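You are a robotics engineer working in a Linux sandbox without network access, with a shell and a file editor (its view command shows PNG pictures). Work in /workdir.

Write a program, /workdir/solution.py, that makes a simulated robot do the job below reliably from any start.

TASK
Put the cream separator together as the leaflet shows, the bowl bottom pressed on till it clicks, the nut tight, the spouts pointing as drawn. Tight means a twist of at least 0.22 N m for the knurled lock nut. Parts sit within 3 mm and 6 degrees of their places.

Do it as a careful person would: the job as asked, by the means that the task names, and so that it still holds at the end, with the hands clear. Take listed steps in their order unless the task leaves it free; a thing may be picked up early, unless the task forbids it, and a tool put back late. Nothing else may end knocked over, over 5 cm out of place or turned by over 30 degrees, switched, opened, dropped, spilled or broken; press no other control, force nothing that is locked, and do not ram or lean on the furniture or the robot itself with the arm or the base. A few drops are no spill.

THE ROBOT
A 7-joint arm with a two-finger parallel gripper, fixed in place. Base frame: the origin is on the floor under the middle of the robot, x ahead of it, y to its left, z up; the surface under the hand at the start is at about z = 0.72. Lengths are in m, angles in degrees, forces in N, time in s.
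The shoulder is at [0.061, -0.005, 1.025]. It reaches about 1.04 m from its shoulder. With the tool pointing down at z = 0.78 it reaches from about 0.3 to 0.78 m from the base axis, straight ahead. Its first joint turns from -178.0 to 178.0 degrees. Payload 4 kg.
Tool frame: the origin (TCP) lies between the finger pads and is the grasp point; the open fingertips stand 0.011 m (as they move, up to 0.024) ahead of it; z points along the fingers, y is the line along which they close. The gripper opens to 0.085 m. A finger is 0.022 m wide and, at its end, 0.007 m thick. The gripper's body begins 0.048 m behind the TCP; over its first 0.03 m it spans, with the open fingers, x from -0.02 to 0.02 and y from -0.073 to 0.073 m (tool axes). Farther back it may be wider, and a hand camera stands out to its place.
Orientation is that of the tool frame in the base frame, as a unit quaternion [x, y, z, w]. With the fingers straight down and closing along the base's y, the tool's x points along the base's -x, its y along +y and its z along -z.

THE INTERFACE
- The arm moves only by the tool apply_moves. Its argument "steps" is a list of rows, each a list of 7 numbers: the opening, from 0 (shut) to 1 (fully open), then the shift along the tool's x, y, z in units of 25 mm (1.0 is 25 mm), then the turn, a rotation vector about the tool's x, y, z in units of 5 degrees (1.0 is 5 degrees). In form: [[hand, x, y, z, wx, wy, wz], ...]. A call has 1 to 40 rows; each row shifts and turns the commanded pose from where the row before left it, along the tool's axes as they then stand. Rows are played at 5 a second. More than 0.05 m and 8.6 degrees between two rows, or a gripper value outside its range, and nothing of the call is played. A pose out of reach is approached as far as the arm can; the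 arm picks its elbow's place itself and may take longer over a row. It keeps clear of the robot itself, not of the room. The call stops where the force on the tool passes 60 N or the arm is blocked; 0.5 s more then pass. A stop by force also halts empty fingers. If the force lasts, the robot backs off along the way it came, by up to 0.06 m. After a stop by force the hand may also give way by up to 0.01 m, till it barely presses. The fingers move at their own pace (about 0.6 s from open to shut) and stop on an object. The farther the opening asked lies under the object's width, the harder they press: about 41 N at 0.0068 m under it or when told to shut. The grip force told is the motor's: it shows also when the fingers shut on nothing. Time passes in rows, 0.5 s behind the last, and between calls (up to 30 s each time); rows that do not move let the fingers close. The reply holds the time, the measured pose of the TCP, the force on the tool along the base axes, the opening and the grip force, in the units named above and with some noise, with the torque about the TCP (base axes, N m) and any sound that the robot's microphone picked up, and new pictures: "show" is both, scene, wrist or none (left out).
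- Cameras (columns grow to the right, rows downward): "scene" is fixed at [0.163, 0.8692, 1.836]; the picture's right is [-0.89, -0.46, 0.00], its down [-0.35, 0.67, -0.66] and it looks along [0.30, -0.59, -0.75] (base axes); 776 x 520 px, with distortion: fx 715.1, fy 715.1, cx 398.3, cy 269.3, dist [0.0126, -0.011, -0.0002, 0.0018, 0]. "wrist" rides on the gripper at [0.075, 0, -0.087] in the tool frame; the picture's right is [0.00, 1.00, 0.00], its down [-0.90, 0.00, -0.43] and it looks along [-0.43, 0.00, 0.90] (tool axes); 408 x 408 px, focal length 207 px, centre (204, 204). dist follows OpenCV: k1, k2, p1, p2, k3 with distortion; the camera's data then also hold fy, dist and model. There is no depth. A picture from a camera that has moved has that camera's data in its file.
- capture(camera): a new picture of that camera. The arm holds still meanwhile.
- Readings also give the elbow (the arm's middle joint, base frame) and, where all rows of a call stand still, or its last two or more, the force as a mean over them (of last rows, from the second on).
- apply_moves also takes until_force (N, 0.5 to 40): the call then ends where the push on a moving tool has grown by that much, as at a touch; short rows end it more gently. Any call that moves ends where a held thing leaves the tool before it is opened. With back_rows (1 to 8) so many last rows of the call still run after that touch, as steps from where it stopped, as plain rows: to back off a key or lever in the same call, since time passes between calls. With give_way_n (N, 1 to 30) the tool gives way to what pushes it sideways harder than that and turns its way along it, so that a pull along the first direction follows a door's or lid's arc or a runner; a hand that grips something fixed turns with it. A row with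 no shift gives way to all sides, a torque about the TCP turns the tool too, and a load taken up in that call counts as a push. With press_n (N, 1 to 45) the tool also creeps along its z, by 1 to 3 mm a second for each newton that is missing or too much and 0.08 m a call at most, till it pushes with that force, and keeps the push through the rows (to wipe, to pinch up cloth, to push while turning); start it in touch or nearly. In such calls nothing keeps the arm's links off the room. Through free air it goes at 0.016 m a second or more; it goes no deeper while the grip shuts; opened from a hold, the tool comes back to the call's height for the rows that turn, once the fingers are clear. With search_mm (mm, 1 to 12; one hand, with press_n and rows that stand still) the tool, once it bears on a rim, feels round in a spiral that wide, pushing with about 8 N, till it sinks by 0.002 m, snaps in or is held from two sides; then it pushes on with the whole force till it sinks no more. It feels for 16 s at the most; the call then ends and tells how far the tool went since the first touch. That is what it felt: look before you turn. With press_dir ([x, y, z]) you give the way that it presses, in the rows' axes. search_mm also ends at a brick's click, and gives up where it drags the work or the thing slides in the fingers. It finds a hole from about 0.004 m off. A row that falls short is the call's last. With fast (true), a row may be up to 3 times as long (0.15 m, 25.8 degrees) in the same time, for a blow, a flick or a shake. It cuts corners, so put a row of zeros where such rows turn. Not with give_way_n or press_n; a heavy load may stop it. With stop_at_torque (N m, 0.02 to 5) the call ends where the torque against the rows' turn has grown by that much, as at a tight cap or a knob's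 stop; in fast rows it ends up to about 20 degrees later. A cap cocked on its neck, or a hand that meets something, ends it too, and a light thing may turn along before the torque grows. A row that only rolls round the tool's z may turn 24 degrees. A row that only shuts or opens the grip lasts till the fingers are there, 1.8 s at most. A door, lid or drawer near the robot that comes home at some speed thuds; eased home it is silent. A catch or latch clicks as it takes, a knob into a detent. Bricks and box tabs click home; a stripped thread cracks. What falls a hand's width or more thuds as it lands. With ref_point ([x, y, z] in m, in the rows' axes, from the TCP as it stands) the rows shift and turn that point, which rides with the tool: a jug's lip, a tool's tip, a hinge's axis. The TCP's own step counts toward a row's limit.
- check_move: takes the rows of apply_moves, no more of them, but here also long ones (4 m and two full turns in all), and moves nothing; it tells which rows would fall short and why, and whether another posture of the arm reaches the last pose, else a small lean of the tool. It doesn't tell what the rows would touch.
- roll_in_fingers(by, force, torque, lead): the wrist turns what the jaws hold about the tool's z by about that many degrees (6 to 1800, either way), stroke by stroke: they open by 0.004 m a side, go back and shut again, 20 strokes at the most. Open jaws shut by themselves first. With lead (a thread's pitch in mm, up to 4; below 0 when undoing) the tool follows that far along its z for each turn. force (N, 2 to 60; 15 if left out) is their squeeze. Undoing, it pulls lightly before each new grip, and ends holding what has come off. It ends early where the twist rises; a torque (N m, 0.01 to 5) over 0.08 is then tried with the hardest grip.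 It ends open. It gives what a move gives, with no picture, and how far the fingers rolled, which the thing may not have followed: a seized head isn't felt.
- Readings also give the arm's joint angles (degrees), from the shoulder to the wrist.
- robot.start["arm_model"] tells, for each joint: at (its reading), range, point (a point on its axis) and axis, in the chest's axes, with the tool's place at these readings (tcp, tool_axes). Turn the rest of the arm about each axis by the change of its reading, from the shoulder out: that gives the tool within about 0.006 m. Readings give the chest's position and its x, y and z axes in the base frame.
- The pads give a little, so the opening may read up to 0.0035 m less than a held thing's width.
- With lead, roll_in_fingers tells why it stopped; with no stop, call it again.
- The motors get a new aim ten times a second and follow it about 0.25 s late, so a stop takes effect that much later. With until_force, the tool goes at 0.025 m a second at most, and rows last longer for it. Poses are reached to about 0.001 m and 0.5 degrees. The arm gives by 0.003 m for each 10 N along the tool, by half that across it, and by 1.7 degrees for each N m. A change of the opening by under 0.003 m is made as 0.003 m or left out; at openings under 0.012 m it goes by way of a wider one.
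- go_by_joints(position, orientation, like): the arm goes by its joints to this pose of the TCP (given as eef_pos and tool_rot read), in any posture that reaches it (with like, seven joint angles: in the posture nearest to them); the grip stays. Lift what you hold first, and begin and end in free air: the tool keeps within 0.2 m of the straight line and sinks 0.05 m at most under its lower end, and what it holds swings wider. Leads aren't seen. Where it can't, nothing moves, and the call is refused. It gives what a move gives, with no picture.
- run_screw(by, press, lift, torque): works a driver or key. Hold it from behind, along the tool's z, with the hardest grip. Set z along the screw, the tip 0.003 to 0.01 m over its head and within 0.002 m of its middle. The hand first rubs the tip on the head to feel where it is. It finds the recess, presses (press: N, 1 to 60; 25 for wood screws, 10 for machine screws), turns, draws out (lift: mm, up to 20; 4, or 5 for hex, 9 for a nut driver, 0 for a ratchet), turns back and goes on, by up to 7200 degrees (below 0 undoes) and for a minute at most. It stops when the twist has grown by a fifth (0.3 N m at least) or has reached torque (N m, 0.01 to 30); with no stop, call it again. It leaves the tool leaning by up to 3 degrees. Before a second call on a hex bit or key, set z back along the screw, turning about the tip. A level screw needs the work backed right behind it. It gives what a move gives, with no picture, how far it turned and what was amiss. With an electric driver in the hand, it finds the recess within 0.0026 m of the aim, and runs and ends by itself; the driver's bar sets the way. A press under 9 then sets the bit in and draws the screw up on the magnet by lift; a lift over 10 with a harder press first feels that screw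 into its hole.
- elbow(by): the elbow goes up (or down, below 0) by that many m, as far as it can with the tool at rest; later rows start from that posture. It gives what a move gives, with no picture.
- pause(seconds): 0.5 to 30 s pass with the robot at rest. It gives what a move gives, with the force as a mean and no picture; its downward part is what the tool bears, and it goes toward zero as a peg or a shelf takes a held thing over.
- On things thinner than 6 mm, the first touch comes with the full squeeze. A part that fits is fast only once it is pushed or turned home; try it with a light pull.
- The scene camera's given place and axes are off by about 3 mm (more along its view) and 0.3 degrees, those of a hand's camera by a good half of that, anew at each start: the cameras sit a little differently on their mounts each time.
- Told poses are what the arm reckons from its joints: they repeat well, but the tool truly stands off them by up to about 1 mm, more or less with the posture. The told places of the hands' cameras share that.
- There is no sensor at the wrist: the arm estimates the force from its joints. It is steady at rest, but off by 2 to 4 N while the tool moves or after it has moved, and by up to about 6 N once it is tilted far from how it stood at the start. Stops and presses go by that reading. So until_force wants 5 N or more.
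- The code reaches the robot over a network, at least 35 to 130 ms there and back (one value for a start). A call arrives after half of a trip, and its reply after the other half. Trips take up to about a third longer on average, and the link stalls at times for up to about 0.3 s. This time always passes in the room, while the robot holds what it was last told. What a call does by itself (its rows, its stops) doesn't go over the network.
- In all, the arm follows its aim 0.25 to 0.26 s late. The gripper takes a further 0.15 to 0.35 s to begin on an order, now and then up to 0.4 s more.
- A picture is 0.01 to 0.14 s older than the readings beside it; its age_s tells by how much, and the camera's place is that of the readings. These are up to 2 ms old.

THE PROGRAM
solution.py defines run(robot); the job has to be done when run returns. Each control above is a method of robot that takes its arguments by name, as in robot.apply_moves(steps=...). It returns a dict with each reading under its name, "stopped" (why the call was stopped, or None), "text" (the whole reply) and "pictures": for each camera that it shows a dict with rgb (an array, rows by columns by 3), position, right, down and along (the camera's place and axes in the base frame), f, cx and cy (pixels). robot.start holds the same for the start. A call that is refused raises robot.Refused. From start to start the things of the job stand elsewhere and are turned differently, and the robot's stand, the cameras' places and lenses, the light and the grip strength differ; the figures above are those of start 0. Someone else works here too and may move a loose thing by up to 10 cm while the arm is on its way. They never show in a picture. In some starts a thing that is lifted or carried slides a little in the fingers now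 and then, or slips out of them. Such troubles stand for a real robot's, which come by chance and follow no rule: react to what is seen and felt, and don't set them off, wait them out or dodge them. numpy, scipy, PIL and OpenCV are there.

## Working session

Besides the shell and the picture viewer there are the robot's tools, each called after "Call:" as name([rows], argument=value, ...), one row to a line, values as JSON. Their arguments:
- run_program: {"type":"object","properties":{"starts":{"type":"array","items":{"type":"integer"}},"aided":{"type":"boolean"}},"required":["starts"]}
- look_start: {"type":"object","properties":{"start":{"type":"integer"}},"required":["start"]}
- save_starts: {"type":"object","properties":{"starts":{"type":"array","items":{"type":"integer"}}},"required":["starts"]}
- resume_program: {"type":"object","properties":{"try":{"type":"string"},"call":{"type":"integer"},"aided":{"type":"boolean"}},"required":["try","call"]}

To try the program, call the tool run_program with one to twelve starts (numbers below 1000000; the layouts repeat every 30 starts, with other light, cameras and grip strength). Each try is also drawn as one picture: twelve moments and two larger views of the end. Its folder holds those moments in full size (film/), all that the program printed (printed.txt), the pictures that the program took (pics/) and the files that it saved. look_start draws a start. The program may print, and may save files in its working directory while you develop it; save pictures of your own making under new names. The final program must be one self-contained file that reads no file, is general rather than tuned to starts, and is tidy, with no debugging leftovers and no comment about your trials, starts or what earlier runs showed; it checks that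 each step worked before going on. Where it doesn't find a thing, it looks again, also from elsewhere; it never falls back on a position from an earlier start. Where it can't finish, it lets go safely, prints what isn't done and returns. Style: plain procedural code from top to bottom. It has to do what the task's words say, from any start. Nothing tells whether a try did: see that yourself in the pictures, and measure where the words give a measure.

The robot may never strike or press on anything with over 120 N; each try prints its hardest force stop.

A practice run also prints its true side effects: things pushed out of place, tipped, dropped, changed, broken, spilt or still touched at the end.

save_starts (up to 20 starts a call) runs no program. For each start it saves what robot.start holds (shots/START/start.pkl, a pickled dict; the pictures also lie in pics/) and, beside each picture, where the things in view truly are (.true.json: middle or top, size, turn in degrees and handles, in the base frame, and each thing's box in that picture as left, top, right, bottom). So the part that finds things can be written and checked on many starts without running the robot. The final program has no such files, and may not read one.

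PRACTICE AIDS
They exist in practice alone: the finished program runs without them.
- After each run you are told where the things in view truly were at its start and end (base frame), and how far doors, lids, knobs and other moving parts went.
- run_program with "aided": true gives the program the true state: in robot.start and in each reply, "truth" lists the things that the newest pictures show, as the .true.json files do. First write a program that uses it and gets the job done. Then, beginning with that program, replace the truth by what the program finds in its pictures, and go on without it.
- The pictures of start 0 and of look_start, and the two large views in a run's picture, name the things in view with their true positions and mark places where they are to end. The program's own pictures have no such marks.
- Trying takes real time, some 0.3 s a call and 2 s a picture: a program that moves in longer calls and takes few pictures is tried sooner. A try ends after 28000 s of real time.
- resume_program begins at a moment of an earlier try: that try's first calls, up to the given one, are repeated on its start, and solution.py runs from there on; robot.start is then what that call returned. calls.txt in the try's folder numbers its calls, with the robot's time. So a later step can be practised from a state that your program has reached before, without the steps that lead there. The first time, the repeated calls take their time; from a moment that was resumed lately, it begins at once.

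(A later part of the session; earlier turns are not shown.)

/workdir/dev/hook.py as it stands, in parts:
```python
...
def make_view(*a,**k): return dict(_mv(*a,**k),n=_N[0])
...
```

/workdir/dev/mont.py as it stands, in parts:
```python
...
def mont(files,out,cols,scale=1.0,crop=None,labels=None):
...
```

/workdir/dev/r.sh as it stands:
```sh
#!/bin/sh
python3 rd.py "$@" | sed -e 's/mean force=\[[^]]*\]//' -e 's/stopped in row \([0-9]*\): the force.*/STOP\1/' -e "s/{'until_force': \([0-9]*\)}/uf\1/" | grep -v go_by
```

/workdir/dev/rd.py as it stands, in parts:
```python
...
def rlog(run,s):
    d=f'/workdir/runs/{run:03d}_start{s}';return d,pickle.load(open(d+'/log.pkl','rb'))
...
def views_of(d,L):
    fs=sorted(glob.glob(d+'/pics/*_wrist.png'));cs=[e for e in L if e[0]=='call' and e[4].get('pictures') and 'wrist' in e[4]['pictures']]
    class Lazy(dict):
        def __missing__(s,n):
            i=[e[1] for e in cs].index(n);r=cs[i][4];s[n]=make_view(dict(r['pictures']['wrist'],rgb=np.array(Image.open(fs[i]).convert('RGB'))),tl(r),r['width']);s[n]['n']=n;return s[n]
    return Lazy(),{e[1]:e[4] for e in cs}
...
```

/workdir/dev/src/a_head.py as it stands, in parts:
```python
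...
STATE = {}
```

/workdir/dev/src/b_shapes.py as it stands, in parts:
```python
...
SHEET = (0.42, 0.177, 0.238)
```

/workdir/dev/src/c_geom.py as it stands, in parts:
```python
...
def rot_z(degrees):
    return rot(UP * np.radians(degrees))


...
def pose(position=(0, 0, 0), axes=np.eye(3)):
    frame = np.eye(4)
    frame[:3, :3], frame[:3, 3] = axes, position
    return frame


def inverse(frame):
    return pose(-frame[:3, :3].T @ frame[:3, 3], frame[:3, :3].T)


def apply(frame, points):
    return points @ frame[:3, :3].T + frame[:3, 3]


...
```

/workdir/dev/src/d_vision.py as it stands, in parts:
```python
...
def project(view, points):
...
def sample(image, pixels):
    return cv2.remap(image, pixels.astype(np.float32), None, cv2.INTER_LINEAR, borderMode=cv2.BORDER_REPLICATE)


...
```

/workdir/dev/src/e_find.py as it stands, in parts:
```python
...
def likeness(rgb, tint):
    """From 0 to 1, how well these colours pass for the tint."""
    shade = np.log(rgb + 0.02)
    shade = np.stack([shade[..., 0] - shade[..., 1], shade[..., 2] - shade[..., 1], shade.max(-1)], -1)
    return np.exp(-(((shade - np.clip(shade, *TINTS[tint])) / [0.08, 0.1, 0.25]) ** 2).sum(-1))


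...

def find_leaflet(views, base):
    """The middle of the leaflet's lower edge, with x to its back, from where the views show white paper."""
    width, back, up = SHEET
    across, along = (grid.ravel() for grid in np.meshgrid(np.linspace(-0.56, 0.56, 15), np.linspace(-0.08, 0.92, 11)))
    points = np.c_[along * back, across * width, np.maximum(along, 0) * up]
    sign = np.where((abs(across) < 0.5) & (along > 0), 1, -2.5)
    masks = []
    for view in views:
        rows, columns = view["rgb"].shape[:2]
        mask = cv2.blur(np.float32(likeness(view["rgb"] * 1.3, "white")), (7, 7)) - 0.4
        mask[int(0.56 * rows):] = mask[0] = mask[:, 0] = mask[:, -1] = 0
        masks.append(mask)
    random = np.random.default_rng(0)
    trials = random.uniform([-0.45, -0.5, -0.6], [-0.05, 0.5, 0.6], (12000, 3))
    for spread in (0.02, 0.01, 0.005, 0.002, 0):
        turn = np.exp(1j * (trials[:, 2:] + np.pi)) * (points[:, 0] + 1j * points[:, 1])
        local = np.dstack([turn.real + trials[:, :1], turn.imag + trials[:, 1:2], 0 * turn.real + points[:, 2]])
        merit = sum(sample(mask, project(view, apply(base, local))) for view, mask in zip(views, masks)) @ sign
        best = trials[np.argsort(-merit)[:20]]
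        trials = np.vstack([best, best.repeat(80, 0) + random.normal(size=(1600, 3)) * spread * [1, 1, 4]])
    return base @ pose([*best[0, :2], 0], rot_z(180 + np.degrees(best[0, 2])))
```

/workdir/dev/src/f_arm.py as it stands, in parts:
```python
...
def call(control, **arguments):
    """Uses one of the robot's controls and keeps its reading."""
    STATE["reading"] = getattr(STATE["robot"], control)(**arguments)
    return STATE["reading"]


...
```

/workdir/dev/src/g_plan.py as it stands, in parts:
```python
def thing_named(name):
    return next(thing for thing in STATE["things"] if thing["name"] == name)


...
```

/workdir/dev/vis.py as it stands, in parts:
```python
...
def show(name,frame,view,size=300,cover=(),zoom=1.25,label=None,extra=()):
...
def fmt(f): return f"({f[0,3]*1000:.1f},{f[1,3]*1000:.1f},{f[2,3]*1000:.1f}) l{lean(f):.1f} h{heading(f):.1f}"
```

Call:
run_program(starts=[0,1,2,3,4,6,7,8], aided=true)

```text
start 0: the program ran to its end; ended at 1081 s after 547 calls; force stops 0; side effects: none; picture: runs/018_start0/film.png
truly, at the start (base frame, m): separator base middle [0.58, -0.085, 0.77], turned -90.0 degrees; rubber ring middle [0.429, 0.169, 0.737], turned -89.0 degrees; cone disc middle [0.427, 0.25, 0.743], turned -89.0 degrees; cone disc middle [0.511, 0.09, 0.743], turned -89.0 degrees; cone disc middle [0.51, 0.171, 0.743], turned -89.0 degrees; cone disc middle [0.508, 0.252, 0.743], turned -89.0 degrees; cone disc middle [0.593, 0.091, 0.743], turned -89.0 degrees; cone disc middle [0.592, 0.172, 0.743], turned -89.0 degrees; top disc middle [0.574, 0.395, 0.731], turned 178.0 degrees; bowl hood middle [0.674, 0.093, 0.75], turned -89.0 degrees; skim milk spout middle [0.491, -0.276, 0.765], turned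 -85.0 degrees; cream spout middle [0.5, -0.507, 0.741], turned 175.0 degrees; float chamber middle [0.664, -0.261, 0.744], turned -85.0 degrees; float middle [0.667, 0.304, 0.735], turned 106.0 degrees; milk tank middle [0.713, -0.496, 0.766], turned -173.0 degrees; tap pin middle [0.466, 0.322, 0.776], turned -89.0 degrees
truly, at the end (base frame, m): separator base middle [0.58, -0.085, 0.77], turned -90.0 degrees; rubber ring middle [0.58, -0.084, 0.818], turned 171.0 degrees; bowl hood middle [0.58, -0.085, 0.843], turned -113.0 degrees; skim milk spout middle [0.491, -0.276, 0.765], turned -85.0 degrees; cream spout middle [0.5, -0.507, 0.741], turned 175.0 degrees; float chamber middle [0.664, -0.261, 0.744], turned -85.0 degrees; float middle [0.667, 0.304, 0.735], turned 106.0 degrees; milk tank middle [0.713, -0.496, 0.766], turned -173.0 degrees; tap pin middle [0.466, 0.322, 0.776], turned -89.0 degrees; bowl bottom middle [0.58, -0.085, 0.842], turned -34.0 degrees; knurled lock nut middle [0.58, -0.085, 0.872], turned 82.0 degrees; grey draining board middle [0.569, -0.362, 0.723], turned -85.0 degrees
cone disc: it did not go into its seat
cone disc: it did not go into its seat
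cone disc: it did not go into its seat
lock nut: it does not sit right
lock nut: there is no way to grip it
lock nut: there is no way to grip it
lock nut: there is no way to grip it
lock nut: there is no way to grip it
lock nut: there is no way to grip it
Not done: there is no way to grip it ['lock nut', 'skim milk spout', 'cream spout', 'float chamber', 'float', 'milk tank', 'tap pin']

start 1: the program ran to its end; ended at 187 s after 107 calls; force stops 0; side effects: none; picture: runs/018_start1/film.png
truly, at the start (base frame, m): separator base middle [0.63, -0.035, 0.77], turned -90.0 degrees; rubber ring middle [0.471, 0.233, 0.737], turned -91.0 degrees; cone disc middle [0.473, 0.314, 0.743], turned -91.0 degrees; cone disc middle [0.551, 0.151, 0.743], turned -91.0 degrees; cone disc middle [0.552, 0.232, 0.743], turned -91.0 degrees; cone disc middle [0.554, 0.313, 0.743], turned -91.0 degrees; cone disc middle [0.633, 0.15, 0.743], turned -91.0 degrees; cone disc middle [0.634, 0.231, 0.743], turned -91.0 degrees; top disc middle [0.519, 0.04, 0.731], turned 82.0 degrees; bowl hood middle [0.714, 0.149, 0.75], turned -91.0 degrees; skim milk spout middle [0.514, -0.271, 0.765], turned -78.0 degrees; cream spout middle [0.516, -0.427, 0.741], turned -168.0 degrees; float chamber middle [0.684, -0.235, 0.744], turned -78.0 degrees; float middle [0.764, 0.391, 0.734], turned 84.0 degrees; milk tank middle [0.754, -0.477, 0.767], turned 123.0 degrees; tap pin middle [0.514, 0.385, 0.776], turned -91.0 degrees
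truly, at the end (base frame, m): separator base middle [0.63, -0.035, 0.77], turned -90.0 degrees; rubber ring middle [0.63, -0.033, 0.819], turned 177.0 degrees; cone disc middle [0.473, 0.314, 0.743], turned -91.0 degrees; cone disc middle [0.551, 0.151, 0.743], turned -91.0 degrees; cone disc middle [0.552, 0.232, 0.743], turned -91.0 degrees; cone disc middle [0.554, 0.313, 0.743], turned -91.0 degrees; cone disc middle [0.633, 0.15, 0.743], turned -91.0 degrees; cone disc middle [0.634, 0.231, 0.743], turned -91.0 degrees; top disc middle [0.519, 0.04, 0.731], turned 82.0 degrees; bowl hood middle [0.714, 0.149, 0.75], turned -91.0 degrees; skim milk spout middle [0.514, -0.271, 0.765], turned -78.0 degrees; cream spout middle [0.516, -0.427, 0.741], turned -168.0 degrees; float chamber middle [0.684, -0.235, 0.744], turned -78.0 degrees; float middle [0.764, 0.391, 0.734], turned 84.0 degrees; milk tank middle [0.754, -0.477, 0.767], turned 123.0 degrees; tap pin middle [0.514, 0.385, 0.776], turned -91.0 degrees
rubber ring: it does not sit right
Not done: it was not found ['rubber ring', 'cone disc', 'cone disc', 'cone disc', 'cone disc', 'cone disc', 'cone disc', 'top disc', 'bowl hood', 'lock nut', 'skim milk spout', 'cream spout', 'float chamber', 'float', 'milk tank', 'tap pin']

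start 2: the program ran to its end; ended at 457 s after 296 calls; force stops 0; side effects: none; picture: runs/018_start2/film.png
truly, at the start (base frame, m): separator base middle [0.53, 0.015, 0.77], turned -90.0 degrees; rubber ring middle [0.378, 0.278, 0.737], turned -90.0 degrees; cone disc middle [0.378, 0.359, 0.743], turned -90.0 degrees; cone disc middle [0.459, 0.197, 0.743], turned -90.0 degrees; cone disc middle [0.459, 0.278, 0.743], turned -90.0 degrees; cone disc middle [0.459, 0.359, 0.743], turned -90.0 degrees; cone disc middle [0.541, 0.197, 0.743], turned -90.0 degrees; cone disc middle [0.541, 0.278, 0.743], turned -90.0 degrees; top disc middle [0.481, 0.513, 0.731], turned -150.0 degrees; bowl hood middle [0.622, 0.197, 0.75], turned -90.0 degrees; skim milk spout middle [0.438, -0.195, 0.765], turned -87.0 degrees; cream spout middle [0.408, -0.394, 0.741], turned 99.0 degrees; float chamber middle [0.611, -0.186, 0.744], turned -87.0 degrees; float middle [0.376, 0.529, 0.728], turned 55.0 degrees; milk tank middle [0.659, -0.39, 0.768], turned 108.0 degrees; tap pin middle [0.418, 0.43, 0.776], turned -90.0 degrees
truly, at the end (base frame, m): separator base middle [0.53, 0.015, 0.77], turned -90.0 degrees; rubber ring middle [0.531, 0.015, 0.818], turned -159.0 degrees; cone disc middle [0.53, 0.015, 0.842], turned 162.0 degrees; cone disc middle [0.53, 0.015, 0.839], turned -109.0 degrees; cone disc middle [0.53, 0.016, 0.825], turned -123.0 degrees; cone disc middle [0.53, 0.015, 0.832], turned -152.0 degrees; cone disc middle [0.53, 0.015, 0.829], turned -100.0 degrees; cone disc middle [0.529, 0.016, 0.836], turned -110.0 degrees; top disc middle [0.53, 0.015, 0.851], turned 167.0 degrees; bowl hood middle [0.622, 0.197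, 0.75], turned -90.0 degrees; skim milk spout middle [0.438, -0.195, 0.765], turned -87.0 degrees; cream spout middle [0.408, -0.394, 0.741], turned 99.0 degrees; float chamber middle [0.611, -0.186, 0.744], turned -87.0 degrees; float middle [0.376, 0.529, 0.728], turned 55.0 degrees; milk tank middle [0.659, -0.39, 0.768], turned 108.0 degrees; tap pin middle [0.418, 0.43, 0.776], turned -90.0 degrees
bowl hood: there is no way to grip it
bowl hood: there is no way to grip it
bowl hood: there is no way to grip it
bowl hood: there is no way to grip it
bowl hood: there is no way to grip it
bowl hood: there is no way to grip it
Not done: there is no way to grip it ['bowl hood', 'lock nut', 'skim milk spout', 'cream spout', 'float chamber', 'float', 'milk tank', 'tap pin']

start 3: the program ran to its end; ended at 296 s after 184 calls; force stops 0; side effects: none; picture: runs/018_start3/film.png
truly, at the start (base frame, m): separator base middle [0.53, 0.065, 0.77], turned -90.0 degrees; rubber ring middle [0.362, 0.322, 0.737], turned -87.0 degrees; cone disc middle [0.358, 0.403, 0.743], turned -87.0 degrees; cone disc middle [0.447, 0.245, 0.743], turned -87.0 degrees; cone disc middle [0.443, 0.326, 0.743], turned -87.0 degrees; cone disc middle [0.439, 0.407, 0.743], turned -87.0 degrees; cone disc middle [0.529, 0.249, 0.743], turned -87.0 degrees; cone disc middle [0.525, 0.33, 0.743], turned -87.0 degrees; top disc middle [0.596, 0.505, 0.738], turned 149.0 degrees; bowl hood middle [0.61, 0.253, 0.75], turned -87.0 degrees; skim milk spout middle [0.449, -0.152, 0.765], turned -92.0 degrees; cream spout middle [0.389, -0.411, 0.74], turned -67.0 degrees; float chamber middle [0.76, -0.033, 0.737], turned -60.0 degrees; float middle [0.636, 0.365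, 0.735], turned -51.0 degrees; milk tank middle [0.619, -0.335, 0.768], turned 165.0 degrees; tap pin middle [0.395, 0.476, 0.776], turned -87.0 degrees
truly, at the end (base frame, m): separator base middle [0.53, 0.065, 0.77], turned -90.0 degrees; rubber ring middle [0.53, 0.066, 0.818], turned -169.0 degrees; cone disc middle [0.358, 0.403, 0.743], turned -87.0 degrees; cone disc middle [0.447, 0.245, 0.743], turned -87.0 degrees; cone disc middle [0.53, 0.065, 0.829], turned -109.0 degrees; cone disc middle [0.439, 0.407, 0.743], turned -87.0 degrees; cone disc middle [0.531, 0.065, 0.825], turned -125.0 degrees; cone disc middle [0.53, 0.064, 0.832], turned -108.0 degrees; top disc middle [0.596, 0.505, 0.738], turned 149.0 degrees; bowl hood middle [0.61, 0.253, 0.75], turned -87.0 degrees; skim milk spout middle [0.449, -0.152, 0.765], turned -92.0 degrees; cream spout middle [0.389, -0.411, 0.74], turned -67.0 degrees; float chamber middle [0.76, -0.033, 0.737], turned -60.0 degrees; float middle [0.636, 0.365, 0.735], turned -51.0 degrees; milk tank middle [0.619, -0.335, 0.768], turned 165.0 degrees; tap pin middle [0.395, 0.476, 0.776], turned -87.0 degrees
cone disc: it does not sit right
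Not done: it was not found ['cone disc', 'cone disc', 'cone disc', 'cone disc', 'top disc', 'bowl hood', 'lock nut', 'skim milk spout', 'cream spout', 'float chamber', 'float', 'milk tank', 'tap pin']

start 4: the program ran to its end; ended at 297 s after 184 calls; force stops 0; side effects: none; picture: runs/018_start4/film.png
truly, at the start (base frame, m): separator base middle [0.63, 0.115, 0.77], turned -90.0 degrees; rubber ring middle [0.478, 0.378, 0.737], turned -90.0 degrees; cone disc middle [0.478, 0.459, 0.743], turned -90.0 degrees; cone disc middle [0.559, 0.297, 0.743], turned -90.0 degrees; cone disc middle [0.559, 0.378, 0.743], turned -90.0 degrees; cone disc middle [0.559, 0.459, 0.743], turned -90.0 degrees; cone disc middle [0.641, 0.297, 0.743], turned -90.0 degrees; cone disc middle [0.641, 0.378, 0.743], turned -90.0 degrees; top disc middle [0.455, 0.598, 0.731], turned -162.0 degrees; bowl hood middle [0.722, 0.297, 0.75], turned -90.0 degrees; skim milk spout middle [0.535, -0.065, 0.765], turned -88.0 degrees; cream spout middle [0.513, -0.271, 0.741], turned 176.0 degrees; float chamber middle [0.708, -0.059, 0.744], turned -88.0 degrees; float middle [0.72, 0.412, 0.735], turned -50.0 degrees; milk tank middle [0.723, -0.318, 0.767], turned 79.0 degrees; tap pin middle [0.518, 0.53, 0.776], turned -90.0 degrees
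truly, at the end (base frame, m): separator base middle [0.63, 0.115, 0.77], turned -90.0 degrees; rubber ring middle [0.63, 0.116, 0.818], turned -167.0 degrees; cone disc middle [0.478, 0.459, 0.743], turned -90.0 degrees; cone disc middle [0.63, 0.115, 0.829], turned -108.0 degrees; cone disc middle [0.559, 0.378, 0.743], turned -90.0 degrees; cone disc middle [0.63, 0.116, 0.832], turned -138.0 degrees; cone disc middle [0.641, 0.297, 0.743], turned -90.0 degrees; cone disc middle [0.631, 0.115, 0.825], turned -108.0 degrees; top disc middle [0.455, 0.598, 0.731], turned -162.0 degrees; bowl hood middle [0.722, 0.297, 0.75], turned -90.0 degrees; skim milk spout middle [0.535, -0.065, 0.765], turned -88.0 degrees; cream spout middle [0.513, -0.271, 0.741], turned 176.0 degrees; float chamber middle [0.708, -0.059, 0.744], turned -88.0 degrees; float middle [0.72, 0.412, 0.735], turned -50.0 degrees; milk tank middle [0.723, -0.318, 0.767], turned 79.0 degrees; tap pin middle [0.518, 0.53, 0.776], turned -90.0 degrees
cone disc: it does not sit right
Not done: it was not found ['cone disc', 'cone disc', 'cone disc', 'cone disc', 'top disc', 'bowl hood', 'lock nut', 'skim milk spout', 'cream spout', 'float chamber', 'float', 'milk tank', 'tap pin']

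start 6: the program ran to its end; ended at 764 s after 364 calls; force stops 0; side effects: none; picture: runs/018_start6/film.png
truly, at the start (base frame, m): separator base middle [0.53, 0.015, 0.77], turned -90.0 degrees; rubber ring middle [0.394, 0.283, 0.737], turned -89.0 degrees; cone disc middle [0.392, 0.364, 0.743], turned -89.0 degrees; cone disc middle [0.477, 0.204, 0.743], turned -89.0 degrees; cone disc middle [0.475, 0.285, 0.743], turned -89.0 degrees; cone disc middle [0.473, 0.366, 0.743], turned -89.0 degrees; cone disc middle [0.559, 0.206, 0.743], turned -89.0 degrees; cone disc middle [0.557, 0.287, 0.743], turned -89.0 degrees; top disc middle [0.369, 0.503, 0.731], turned 67.0 degrees; bowl hood middle [0.64, 0.208, 0.75], turned -89.0 degrees; skim milk spout middle [0.44, -0.208, 0.765], turned -86.0 degrees; cream spout middle [0.449, -0.451, 0.741], turned -9.0 degrees; float chamber middle [0.613, -0.195, 0.744], turned -86.0 degrees; float middle [0.558, 0.485, 0.733], turned 171.0 degrees; milk tank middle [0.693, -0.408, 0.766], turned -76.0 degrees; tap pin middle [0.43, 0.436, 0.776], turned -89.0 degrees
truly, at the end (base frame, m): separator base middle [0.53, 0.015, 0.77], turned -90.0 degrees; rubber ring middle [0.53, 0.016, 0.818], turned -178.0 degrees; bowl hood middle [0.531, 0.015, 0.843], turned -101.0 degrees; skim milk spout middle [0.44, -0.208, 0.765], turned -86.0 degrees; cream spout middle [0.449, -0.451, 0.741], turned -9.0 degrees; float chamber middle [0.613, -0.195, 0.744], turned -86.0 degrees; float middle [0.558, 0.485, 0.733], turned 171.0 degrees; milk tank middle [0.693, -0.408, 0.766], turned -76.0 degrees; tap pin middle [0.43, 0.436, 0.776], turned -89.0 degrees; bowl bottom middle [0.53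, 0.015, 0.842], turned -63.0 degrees; knurled lock nut middle [0.53, 0.015, 0.872], turned -46.0 degrees; grey draining board middle [0.516, -0.295, 0.723], turned -86.0 degrees
lock nut: it does not sit right
Not done: it was not found ['lock nut', 'skim milk spout', 'cream spout', 'float chamber', 'float', 'milk tank', 'tap pin']

start 7: the program ran to its end; ended at 308 s after 186 calls; force stops 0; side effects: none; picture: runs/018_start7/film.png
truly, at the start (base frame, m): separator base middle [0.58, 0.115, 0.77], turned -90.0 degrees; rubber ring middle [0.428, 0.378, 0.737], turned -90.0 degrees; cone disc middle [0.428, 0.459, 0.743], turned -90.0 degrees; cone disc middle [0.509, 0.297, 0.743], turned -90.0 degrees; cone disc middle [0.509, 0.378, 0.743], turned -90.0 degrees; cone disc middle [0.509, 0.459, 0.743], turned -90.0 degrees; cone disc middle [0.591, 0.297, 0.743], turned -90.0 degrees; cone disc middle [0.591, 0.378, 0.743], turned -90.0 degrees; top disc middle [0.451, 0.608, 0.731], turned 40.0 degrees; bowl hood middle [0.654, 0.544, 0.75], turned -88.0 degrees; skim milk spout middle [0.465, -0.108, 0.765], turned -85.0 degrees; cream spout middle [0.422, -0.291, 0.741], turned -8.0 degrees; float chamber middle [0.764, 0.084, 0.737], turned 96.0 degrees; float middle [0.709, 0.419, 0.735], turned 0.0 degrees; milk tank middle [0.673, -0.314, 0.768], turned -165.0 degrees; tap pin middle [0.468, 0.53, 0.776], turned -90.0 degrees
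truly, at the end (base frame, m): separator base middle [0.58, 0.115, 0.77], turned -90.0 degrees; rubber ring middle [0.58, 0.116, 0.818], turned -167.0 degrees; cone disc middle [0.428, 0.459, 0.743], turned -90.0 degrees; cone disc middle [0.58, 0.114, 0.829], turned -102.0 degrees; cone disc middle [0.58, 0.115, 0.825], turned -106.0 degrees; cone disc middle [0.509, 0.459, 0.743], turned -90.0 degrees; cone disc middle [0.591, 0.297, 0.743], turned -90.0 degrees; cone disc middle [0.58, 0.115, 0.832], turned -129.0 degrees; top disc middle [0.451, 0.608, 0.731], turned 40.0 degrees; bowl hood middle [0.654, 0.544, 0.75], turned -88.0 degrees; skim milk spout middle [0.465, -0.108, 0.765], turned -85.0 degrees; cream spout middle [0.422, -0.291, 0.741], turned -8.0 degrees; float chamber middle [0.764, 0.084, 0.737], turned 96.0 degrees; float middle [0.709, 0.419, 0.735], turned 0.0 degrees; milk tank middle [0.673, -0.314, 0.768], turned -165.0 degrees; tap pin middle [0.468, 0.53, 0.776], turned -90.0 degrees
cone disc: it does not sit right
Not done: it was not found ['cone disc', 'cone disc', 'cone disc', 'cone disc', 'top disc', 'bowl hood', 'lock nut', 'skim milk spout', 'cream spout', 'float chamber', 'float', 'milk tank', 'tap pin']

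start 8: the program ran to its end; ended at 161 s after 67 calls; force stops 0; side effects: none; picture: runs/018_start8/film.png
truly, at the start (base frame, m): separator base middle [0.53, 0.065, 0.77], turned -90.0 degrees; rubber ring middle [0.383, 0.331, 0.737], turned -88.0 degrees; cone disc middle [0.38, 0.412, 0.743], turned -88.0 degrees; cone disc middle [0.467, 0.254, 0.743], turned -88.0 degrees; cone disc middle [0.464, 0.335, 0.743], turned -88.0 degrees; cone disc middle [0.461, 0.416, 0.743], turned -88.0 degrees; cone disc middle [0.549, 0.257, 0.743], turned -88.0 degrees; cone disc middle [0.546, 0.338, 0.743], turned -88.0 degrees; top disc middle [0.66, 0.453, 0.738], turned -130.0 degrees; bowl hood middle [0.37, 0.05, 0.743], turned 22.0 degrees; skim milk spout middle [0.445, -0.121, 0.765], turned -89.0 degrees; cream spout middle [0.418, -0.274, 0.741], turned -179.0 degrees; float chamber middle [0.618, -0.117, 0.744], turned -89.0 degrees; float middle [0.495, 0.519, 0.735], turned 89.0 degrees; milk tank middle [0.628, -0.311, 0.768], turned -171.0 degrees; tap pin middle [0.417, 0.485, 0.776], turned -88.0 degrees
truly, at the end (base frame, m): separator base middle [0.53, 0.065, 0.77], turned -90.0 degrees; rubber ring middle [0.383, 0.331, 0.737], turned -88.0 degrees; cone disc middle [0.38, 0.412, 0.743], turned -88.0 degrees; cone disc middle [0.467, 0.254, 0.743], turned -88.0 degrees; cone disc middle [0.464, 0.335, 0.743], turned -88.0 degrees; cone disc middle [0.461, 0.416, 0.743], turned -88.0 degrees; cone disc middle [0.549, 0.257, 0.743], turned -88.0 degrees; cone disc middle [0.546, 0.338, 0.743], turned -88.0 degrees; top disc middle [0.66, 0.453, 0.738], turned -130.0 degrees; bowl hood middle [0.37, 0.05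, 0.743], turned 22.0 degrees; skim milk spout middle [0.445, -0.121, 0.765], turned -89.0 degrees; cream spout middle [0.418, -0.274, 0.741], turned -179.0 degrees; float chamber middle [0.618, -0.117, 0.744], turned -89.0 degrees; float middle [0.495, 0.519, 0.735], turned 89.0 degrees; milk tank middle [0.628, -0.311, 0.768], turned -171.0 degrees; tap pin middle [0.417, 0.485, 0.776], turned -88.0 degrees
Not done: it was not found ['bowl bottom', 'rubber ring', 'cone disc', 'cone disc', 'cone disc', 'cone disc', 'cone disc', 'cone disc', 'top disc', 'bowl hood', 'lock nut', 'skim milk spout', 'cream spout', 'float chamber', 'float', 'milk tank', 'tap pin']
```

```bash
cd /workdir/dev
for s in 0 1 2 3 4 6 7 8; do echo "== $s"; python3 sm.py 18 $s | grep -v '^take.*None.*\]  $' | grep -v 'put.*None' | cut -c1-230 | head -6; done
```

```text
== 0
   put cone disc -> it did not go 167 ['(580.2,-85.7,895.7) l1.5  q0.63', '(580.0,-85.7,895.6) l1.9  q0.63'] ['163:stopped in row z849.1 F3', '164:stopped in row z848.7 F2', '165:stopped in row z848.8 F1', '166:stopped in row z848
   put cone disc -> it did not go 207 ['(580.9,-85.5,894.3) l1.8  q0.64', '(580.8,-85.5,894.3) l2.0  q0.64'] ['203:stopped in row z853.2 F3', '204:stopped in row z853.1 F3', '205:stopped in row z853.2 F2', '206:stopped in row z853
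   put cone disc -> it did not go 221 ['(580.7,-85.3,895.4) l0.7  q0.64', '(580.8,-85.4,895.4) l0.7  q0.64'] ['217:stopped in row z853.1 F3', '218:stopped in row z852.9 F3', '219:stopped in row z853.0 F3', '220:stopped in row z852
   put lock nut -> it does not si 341 ['(578.8,-86.3,867.8) l2.3  q0.52', '(577.3,-87.9,871.4) l2.4  q0.63'] ['331:stopped in row z901.3 F2', '338:the twist at t z897.7 F2']  T []
take lock nut -> there is no way to grip w42.0/0 q []  
take lock nut -> there is no way to grip w42.4/0 q []  
== 1
   put rubber ring -> it does not 67 ['(630.4,-33.9,818.7) l0.8  q0.63', '(630.8,-33.7,820.1) l2.0  q0.65'] []  T [([816, 821], [630, -33], 1)]
43 67
== 2
take bowl hood -> there is no way to gri w69.9/0 q []  
take bowl hood -> there is no way to gri w69.9/0 q []  
take bowl hood -> there is no way to gri w69.9/0 q []  
take bowl hood -> there is no way to gri w69.9/0 q []  
take bowl hood -> there is no way to gri w69.9/0 q []  
take bowl hood -> there is no way to gri w69.9/0 q []  
== 3
   put cone disc -> it does not s 144 ['(531.0,63.5,828.8) l0.5  q0.51', '(532.3,63.8,830.7) l4.6  q0.61'] []  T [([820, 831], [531, 65], 0), ([827, 838], [530, 64], 0)]
43 67 92 118 144
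== 4
   put cone disc -> it does not s 144 ['(631.0,115.4,828.9) l1.1  q0.64', '(631.8,115.3,830.3) l5.0  q0.71'] []  T [([827, 838], [630, 116], 0), ([820, 831], [631, 115], 0)]
43 67 91 117 144
== 6
   put lock nut -> it does not si 324 ['(529.7,13.3,868.0) l1.9  q0.54', '(528.6,11.8,871.6) l2.3  q0.65'] ['314:stopped in row z905.3 F2', '321:the twist at t z897.6 F1']  T []
61 85 110 135 160 188 216 244 269 293 324
== 7
   put cone disc -> it does not s 146 ['(581.7,115.1,829.6) l3.4  q0.69', '(581.9,115.2,830.5) l5.5  q0.75'] []  T [([820, 831], [580, 115], 0), ([827, 838], [580, 115], 0)]
43 67 92 118 146
== 8
```

```bash
cd /workdir/dev; cat > sh.py <<'P'
"""sh.py run:start:call[:k] ...: overlay of the k-th (default first and last) fits made on that picture"""
from rd import *
ims=[]
for a in sys.argv[1:]:
    run,s,n=a.split(':')[:3];d,L=rlog(int(run),s);W,R=views_of(d,L);n=int(n)
    fs=[e for e in L if e[0]=='fit' and e[3] and e[3][-1]==n];STATE['mount']=fs[0][8]
    e=fs[0];ims.append(show(e[1],e[6],W[n],330,zoom=1.7,label=f'{a} {e[7]:.2f} {fs[-1][7]:.2f}',extra=[(fs[-1][1],fs[-1][6])]))
mont(ims,'m1.png',4)
P
python3 sh.py 18:3:144 18:4:144 18:7:146 18:7:118 18:1:67 18:0:341 18:6:324 18:6:293; ./r.sh 18 0 156 168; ./r.sh 18 8 0 70 | grep '#' | cut -c1-250
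```

```text
    fit cone disc v[158] q0.59 (555.7,-80.7,915.0) l0.3 h-38.7 d[-0.2, 0.2, -0.2] err[-0.2, 0.3, 0.2] z914.8 tilt1
    fit cone disc v[158] q0.60 (555.4,-80.6,914.4) l1.1 h-38.7 d[-0.4, 0.3, -0.8] err[-0.5, 0.3, -0.3] z914.8 tilt1
    fit cone disc v[158] q0.64 (554.5,-80.5,913.2) l2.9 h-38.7 d[-1.4, 0.4, -2.0] err[-1.2, 0.4, -1.6] z914.8 tilt1
    fit bowl bottom v[158] q0.59 (580.5,-85.3,807.8) l0.0 h6.6 d[0.1, -0.1, -0.0] 
159 apply t263 (580.8,-85.6,911.2) l0.2 h-8.6 F[-1, 0, 2] w50.0/40  
    fit cone disc v[160] q0.60 (580.6,-85.7,896.0) l0.1 h-38.7 d[0.2, -0.0, -0.0] err[-0.4, 0.3, -0.7] z896.8 tilt0
    fit cone disc v[160] q0.63 (580.2,-85.7,895.7) l1.5 h-38.7 d[-0.2, -0.0, -0.3] err[-0.7, 0.3, -1.0] z896.8 tilt0
    fit cone disc v[160] q0.63 (580.0,-85.7,895.6) l1.9 h-38.7 d[-0.3, 0.0, -0.5] err[-0.8, 0.3, -1.1] z896.8 tilt0
161 apply t265 (580.4,-85.5,903.5) l0.3 h-8.6 F[1, 0, 2] w50.0/40 uf7 
162 apply t266 (580.5,-85.1,890.3) l0.3 h-8.6 F[1, 1, 1] w50.0/40 uf7 
163 apply t271 (580.5,-85.1,849.1) l0.3 h-8.6 F[0, 2, 3] w50.0/41 uf7 STOP24
164 apply t279 (578.4,-85.4,848.7) l1.5 h-8.8 F[1, 2, 2] w50.0/40 {'press_n': 10, 'search_mm': 3, 'press_dir': [np.float64(-0.005984136336672192), np.float64(0.000450160707372532), np.float64(0.9999819935717049)]} stopped in row 10: it sank and bears again, or is held from two sides; the commanded pose is now the measured one  the tool went since the first touch=[-0.0019, -0.0004, 0.0]
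165 apply t281 (578.4,-85.5,848.8) l1.5 h-8.8 F[1, 2, 1] w50.0/40 uf7 STOP3
166 apply t288 (580.0,-84.4,848.9) l1.2 h-9.1 F[0, 1, 2] w49.6/40 {'press_n': 10, 'search_mm': 3, 'press_dir': [np.float64(-0.025765217356525497), np.float64(0.003995568478604311), np.float64(0.9996600367160348)]} stopped in row 10: it sank and bears again, or is held from two sides; the commanded pose is now the measured one  the tool went since the first touch=[0.0014, 0.0012, 0.0002]
167 apply t289 (580.0,-84.4,849.0) l1.2 h-9.2 F[-1, 1, 2] w49.6/40 uf7 STOP3
  # put cone disc -> it did not go into its seat cpu 0.2
    fit cone disc v[168] q0.54 (580.0,-84.3,833.9) l0.9 h-39.3 d[-0.4, 0.2, 0.2] err[-1.1, -0.3, 0.2] z833.8 tilt0
    fit cone disc v[168] q0.54 (580.0,-84.3,834.0) l0.9 h-39.3 d[-0.4, 0.2, 0.2] err[-1.1, -0.3, 0.2] z833.8 tilt0
    fit cone disc v[168] q0.55 (579.4,-84.2,833.3) l0.3 h-39.2 d[-0.9, 0.3, -0.5] err[-1.5, -0.2, -0.5] z833.8 tilt0
  # calibrate  -> 0.5882145300597086 cpu 0.0
  # find_parts  -> ['(528.0,64.3,721.8)l0.4h-180'] cpu 0.5
  # calibrate  -> 0.7036612187486304 cpu 0.2
  # find_parts  -> ['(528.2,65.3,720.6)l0.9h-180', None, '(381.0,329.9,735.5)l1.4h0', '(465.7,252.8,739.3)l1.8h-0', '(544.4,337.6,738.9)l1.1h0', '(462.4,333.8,738.9)l2.1h0', '(459.4,414.8,739.0)l1.7h-0', '(377.9,411.0,738.5)l1.4h0', '(547.2,256.5,738
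  # calibrate  -> 0.7151787619308156 cpu 0.2
  # find_parts  -> ['(528.2,64.8,721.0)l0.6h-180', None, '(381.5,330.3,735.3)l4.1h0', '(465.9,253.3,738.4)l1.9h-0', '(462.4,334.0,738.8)l0.1h-0', '(378.7,411.4,738.9)l1.2h-0', '(459.6,414.6,738.7)l1.3h0', '(547.4,256.6,737.8)l3.9h-0', '(544.5,337.2,7
  # survey  -> None cpu 56.2
  # candidates  -> [(0.25, '(459.1,418.1,720.5)l1.4h-0'), (0.17, '(369.1,48.6,735.4)l5.5h0'), (0.17, '(368.6,48.5,735.8)l2.4h-0')] cpu 2.5
  # candidates  -> [(0.28, '(617.0,-111.8,725.4)l3.3h0'), (0.21, '(381.3,416.6,725.6)l10.4h0'), (0.2, '(369.3,48.7,734.9)l7.0h0')] cpu 2.3
  # find_again bowl bottom -> False cpu 5.2
  # mount bowl bottom -> it was not found cpu 5.2
```

View /workdir/dev/m1.png

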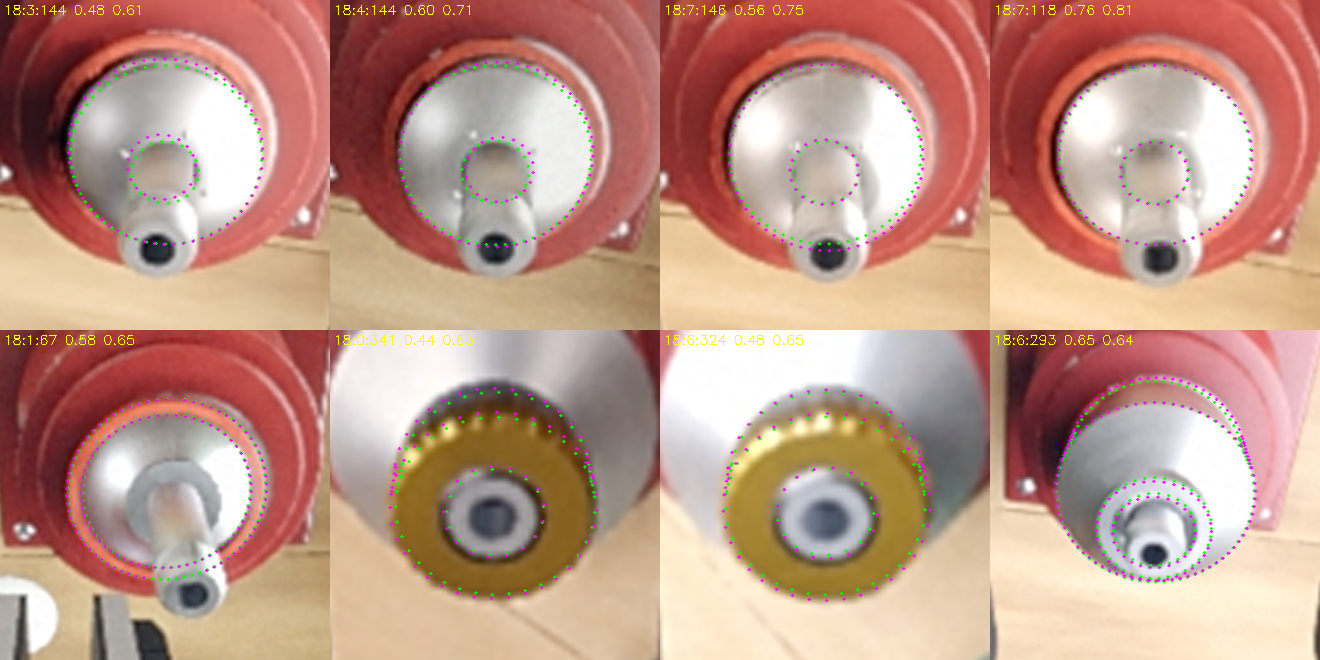

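```bash
cd /workdir/dev; cat > off.py <<'P'
"""offline helper: restore(run,start,what,index) loads the logged STATE"""
from rd import *
class _R: pass
def restore(run,s,what='take',name=None,k=0):
    d,L=rlog(run,s);W,R=views_of(d,L)
    es=[e for e in L if e[0]=='enter' and e[1]==what and name in(None,e[2])];e=es[k]
    STATE.update(pickle.loads(e[4]));r=_R();r.start=R[min(R)];STATE.update(robot=r,reading=R[e[3]])
    first=[x[3] for x in L if x[0]=='enter' and x[1]=='mount']
    ns=[n for n in R if R[n].get('pictures') and n>0 and n<=(first[0] if first else 999)]
    STATE['survey']=[W[n] for n in ns]
    return d,L,W,R,e[3]
P
python3 - <<'P'
from off import *
d,L,W,R,n=restore(18,2,'take','bowl hood')
t=thing_named('bowl hood');print(fmt(t['frame']),fmt(STATE['leaflet']),[(r['name'],fmt(r['frame'])[:16]) for r in STATE['racks']])
d,L,W,R,n=restore(18,8,'mount')
ims=[np.uint8(255*v['rgb'][:,:,::-1]**0.8) for v in STATE['survey'][:9]]
mont(ims,'m1.png',3,0.8,(0,0,408,330),[v['n'] for v in STATE['survey']])
P
```

```text
(623.0,197.6,726.6) l1.2 h-0.0 (596.8,222.0,720.0) l0.0 h-12.0 [('rails', '(378.8,277.5,720'), ('peg', '(460.0,278.0,720'), ('peg', '(542.0,196.9,720'), ('peg', '(459.8,359.1,720'), ('peg', '(542.2,278.0,720'), ('peg', '(459.9,196.7,720'), ('peg', '(378.8,358.8,720'), ('peg', '(418.2,429.1,720'), ('peg', '(541.8,359.5,720')]
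```

View /workdir/dev/m1.png

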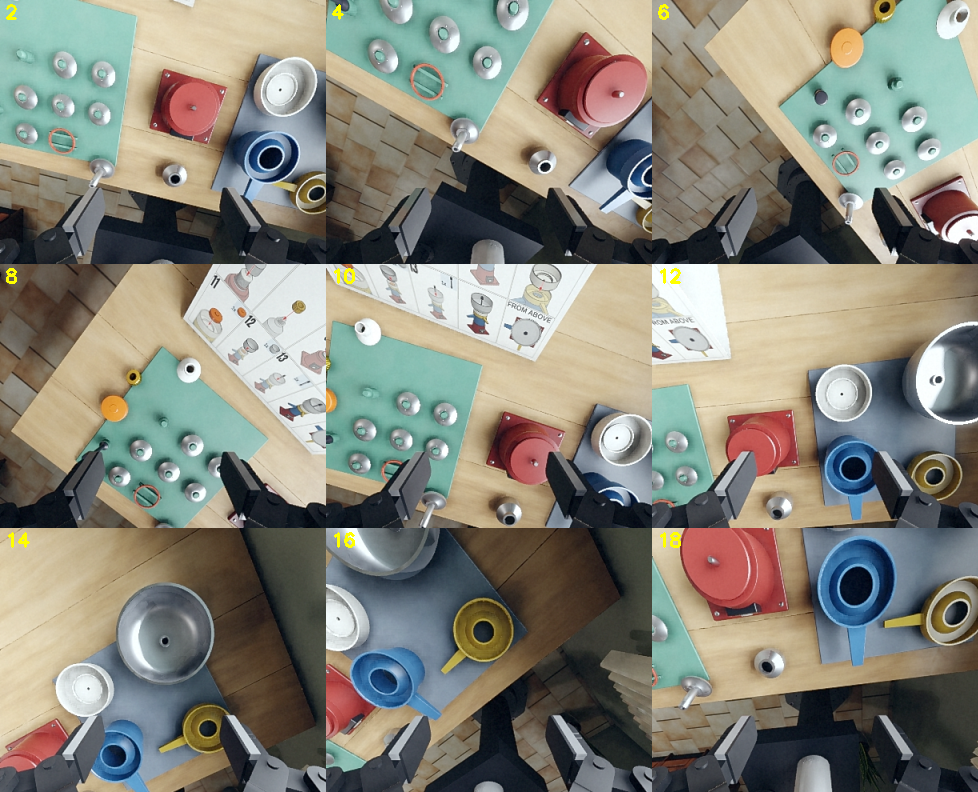

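```bash
cd /workdir/dev; cat > t14.py <<'P'
from off import *
ims=[]
for s in (0,1,2,3,4,6,7,8):
    d,L,W,R,n=restore(18,s,'mount')
    f=inverse(STATE['table'])@STATE['leaflet'];print(s,fmt(f),[ (t['centre'],t['size'],t['yaw']) for r in R.values() for t in r.get('truth',[]) if 'leaf' in t['name']][:1])
    if s==2:
        for v in STATE['survey'][:9]:
            im=np.uint8(255*v['rgb'][:,:,::-1]**0.8).copy();m=likeness(v['rgb']*1.3,'white');im[m>0.5]=(255,0,255)
            w,b,u=SHEET;q=project(v,apply(STATE['leaflet'],np.array([[0,-w/2,0],[0,w/2,0],[b,w/2,u],[b,-w/2,u]])))
            cv2.polylines(im,[np.int32(np.clip(q,-3000,3000))],True,(0,255,0),2);ims.append(im)
mont(ims,'m1.png',5,0.6,(0,0,408,300))
P
python3 t14.py
```

```text
0 (-183.6,-184.7,0.0) l0.0 h172.4 []
1 (-207.9,-274.6,0.0) l0.0 h-179.3 []
2 (-65.9,-207.3,0.0) l0.0 h167.8 []
3 (-204.1,-237.1,0.0) l0.0 h172.1 []
4 (-203.2,-241.0,0.0) l0.0 h-168.6 []
6 (-0.5,171.9,0.0) l0.0 h159.9 []
7 (-214.1,-276.8,0.0) l0.0 h176.7 []
8 (-193.1,-246.9,0.0) l0.0 h178.5 []
```

View /workdir/dev/m1.png

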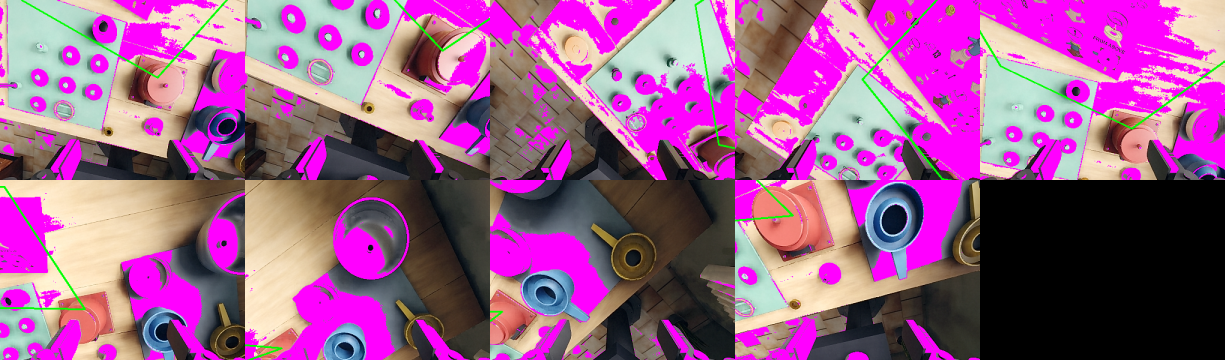

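```bash
cd /workdir/dev; python3 - <<'P'
f='src/e_find.py';t=open(f).read()
t=t[:t.index('def find_leaflet')]+'''def find_leaflet(views, base):
    """The middle of the leaflet's lower edge, with x to its back, from where white paper borders on darker things."""
    width, back, up = SHEET
    corners = np.array([(0, -width / 2, 0), (0, width / 2, 0), (back, width / 2, up), (back, -width / 2, up)])
    sides = list(zip(corners, np.roll(corners, -1, 0)))
    outline = np.vstack([np.linspace(a, b, 12)[1:-1] for a, b in sides])
    inward = np.repeat([corners.mean(0) - (a + b) / 2 for a, b in sides], 10, 0)
    inward /= np.linalg.norm(inward, axis=1, keepdims=True)
    papers = []
    for view in views:
        paper = cv2.morphologyEx(cv2.blur(view["rgb"].min(2), (3, 3)), cv2.MORPH_CLOSE, np.ones((7, 7)))
        paper[int(len(paper) * (1 if view["tool"] is None else 0.56)):] = np.nan
        paper[0] = paper[-1] = paper[:, 0] = paper[:, -1] = np.nan
        papers.append(paper)
    random = np.random.default_rng(0)
    trials = random.uniform([-0.45, -0.5, -0.6], [-0.1, 0.5, 0.6], (20000, 3))
    for band in (0.025, 0.015, 0.01, 0.006, 0.004):
        points = np.vstack([outline + band * inward, outline - band * inward])
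        turned = np.exp(1j * (trials[:, 2:] + np.pi)) * (points[:, 0] + 1j * points[:, 1])
        local = np.dstack([turned.real + trials[:, :1], turned.imag + trials[:, 1:2], 0 * turned.real + points[:, 2]])
        merit = 0
        for view, paper in zip(views, papers):
            inner, outer = np.split(sample(paper, project(view, apply(base, local))), 2, 1)
            merit += np.nansum(np.clip(inner - outer, -0.12, 0.12) * inner, 1) * (3 if view["tool"] is None else 1)
        best = trials[np.argsort(-merit)[:60]]
        trials = np.vstack([best, best.repeat(40, 0) + random.normal(size=(2400, 3)) * band / 2 * [1, 1, 4]])
    return base @ pose([*best[0, :2], 0], rot_z(180 + np.degrees(best[0, 2])))
'''
open(f,'w').write(t)
P
cat > t14.py <<'P'
from off import *
import time
ims=[]
def draw(v,f):
    im=np.uint8(255*v['rgb'][:,:,::-1]).copy();w,b,u=SHEET
    q=project(v,apply(f,np.array([[0,-w/2,0],[0,w/2,0],[b,w/2,u],[b,-w/2,u]])));cv2.polylines(im,[np.int32(np.clip(q,-3000,3000))],True,(0,255,0),2);return im[40:500,:560]
for s in (0,1,2,3,4,6,7,8):
    d,L,W,R,n=restore(18,s,'mount')
    sc=make_view(dict(R[0]['pictures']['scene'],rgb=np.array(Image.open(d+'/pics/000_scene.png').convert('RGB'))));t=time.time()
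    fs=[find_leaflet(v,STATE['table']) for v in (STATE['survey'],[sc],STATE['survey']+[sc])]
    print(s,*[fmt(inverse(STATE['table'])@f).replace(',0.0) l0.0',')') for f in fs],round(time.time()-t));ims.append(draw(sc,fs[2]))
mont(ims,'m1.png',4,0.5)
P
python3 t14.py
```

```text
0 (-183.9,-191.4) h172.3 (-183.1,-177.9) h170.9 (-183.3,-177.5) h171.2 3
1 (-207.5,-276.5) h-179.1 (-209.7,-266.5) h177.8 (-205.8,-265.5) h-179.7 3
2 (-84.2,51.2) h-170.5 (-193.3,-273.4) h164.7 (-193.5,-273.7) h164.7 3
3 (-208.1,-270.2) h172.5 (-212.5,-265.5) h172.3 (-211.5,-266.0) h172.7 3
4 (-204.1,-242.0) h-169.5 (-205.5,-227.1) h-170.4 (-206.9,-226.7) h-169.9 3
6 (-208.2,-249.4) h-176.9 (-213.1,-253.3) h-178.7 (-210.7,-253.3) h-177.7 5
7 (-213.3,-267.4) h176.2 (-221.9,-257.5) h175.9 (-218.7,-260.9) h174.0 3
8 (-194.0,-253.3) h178.1 (-199.2,-246.4) h175.4 (-195.9,-245.7) h177.7 5
```

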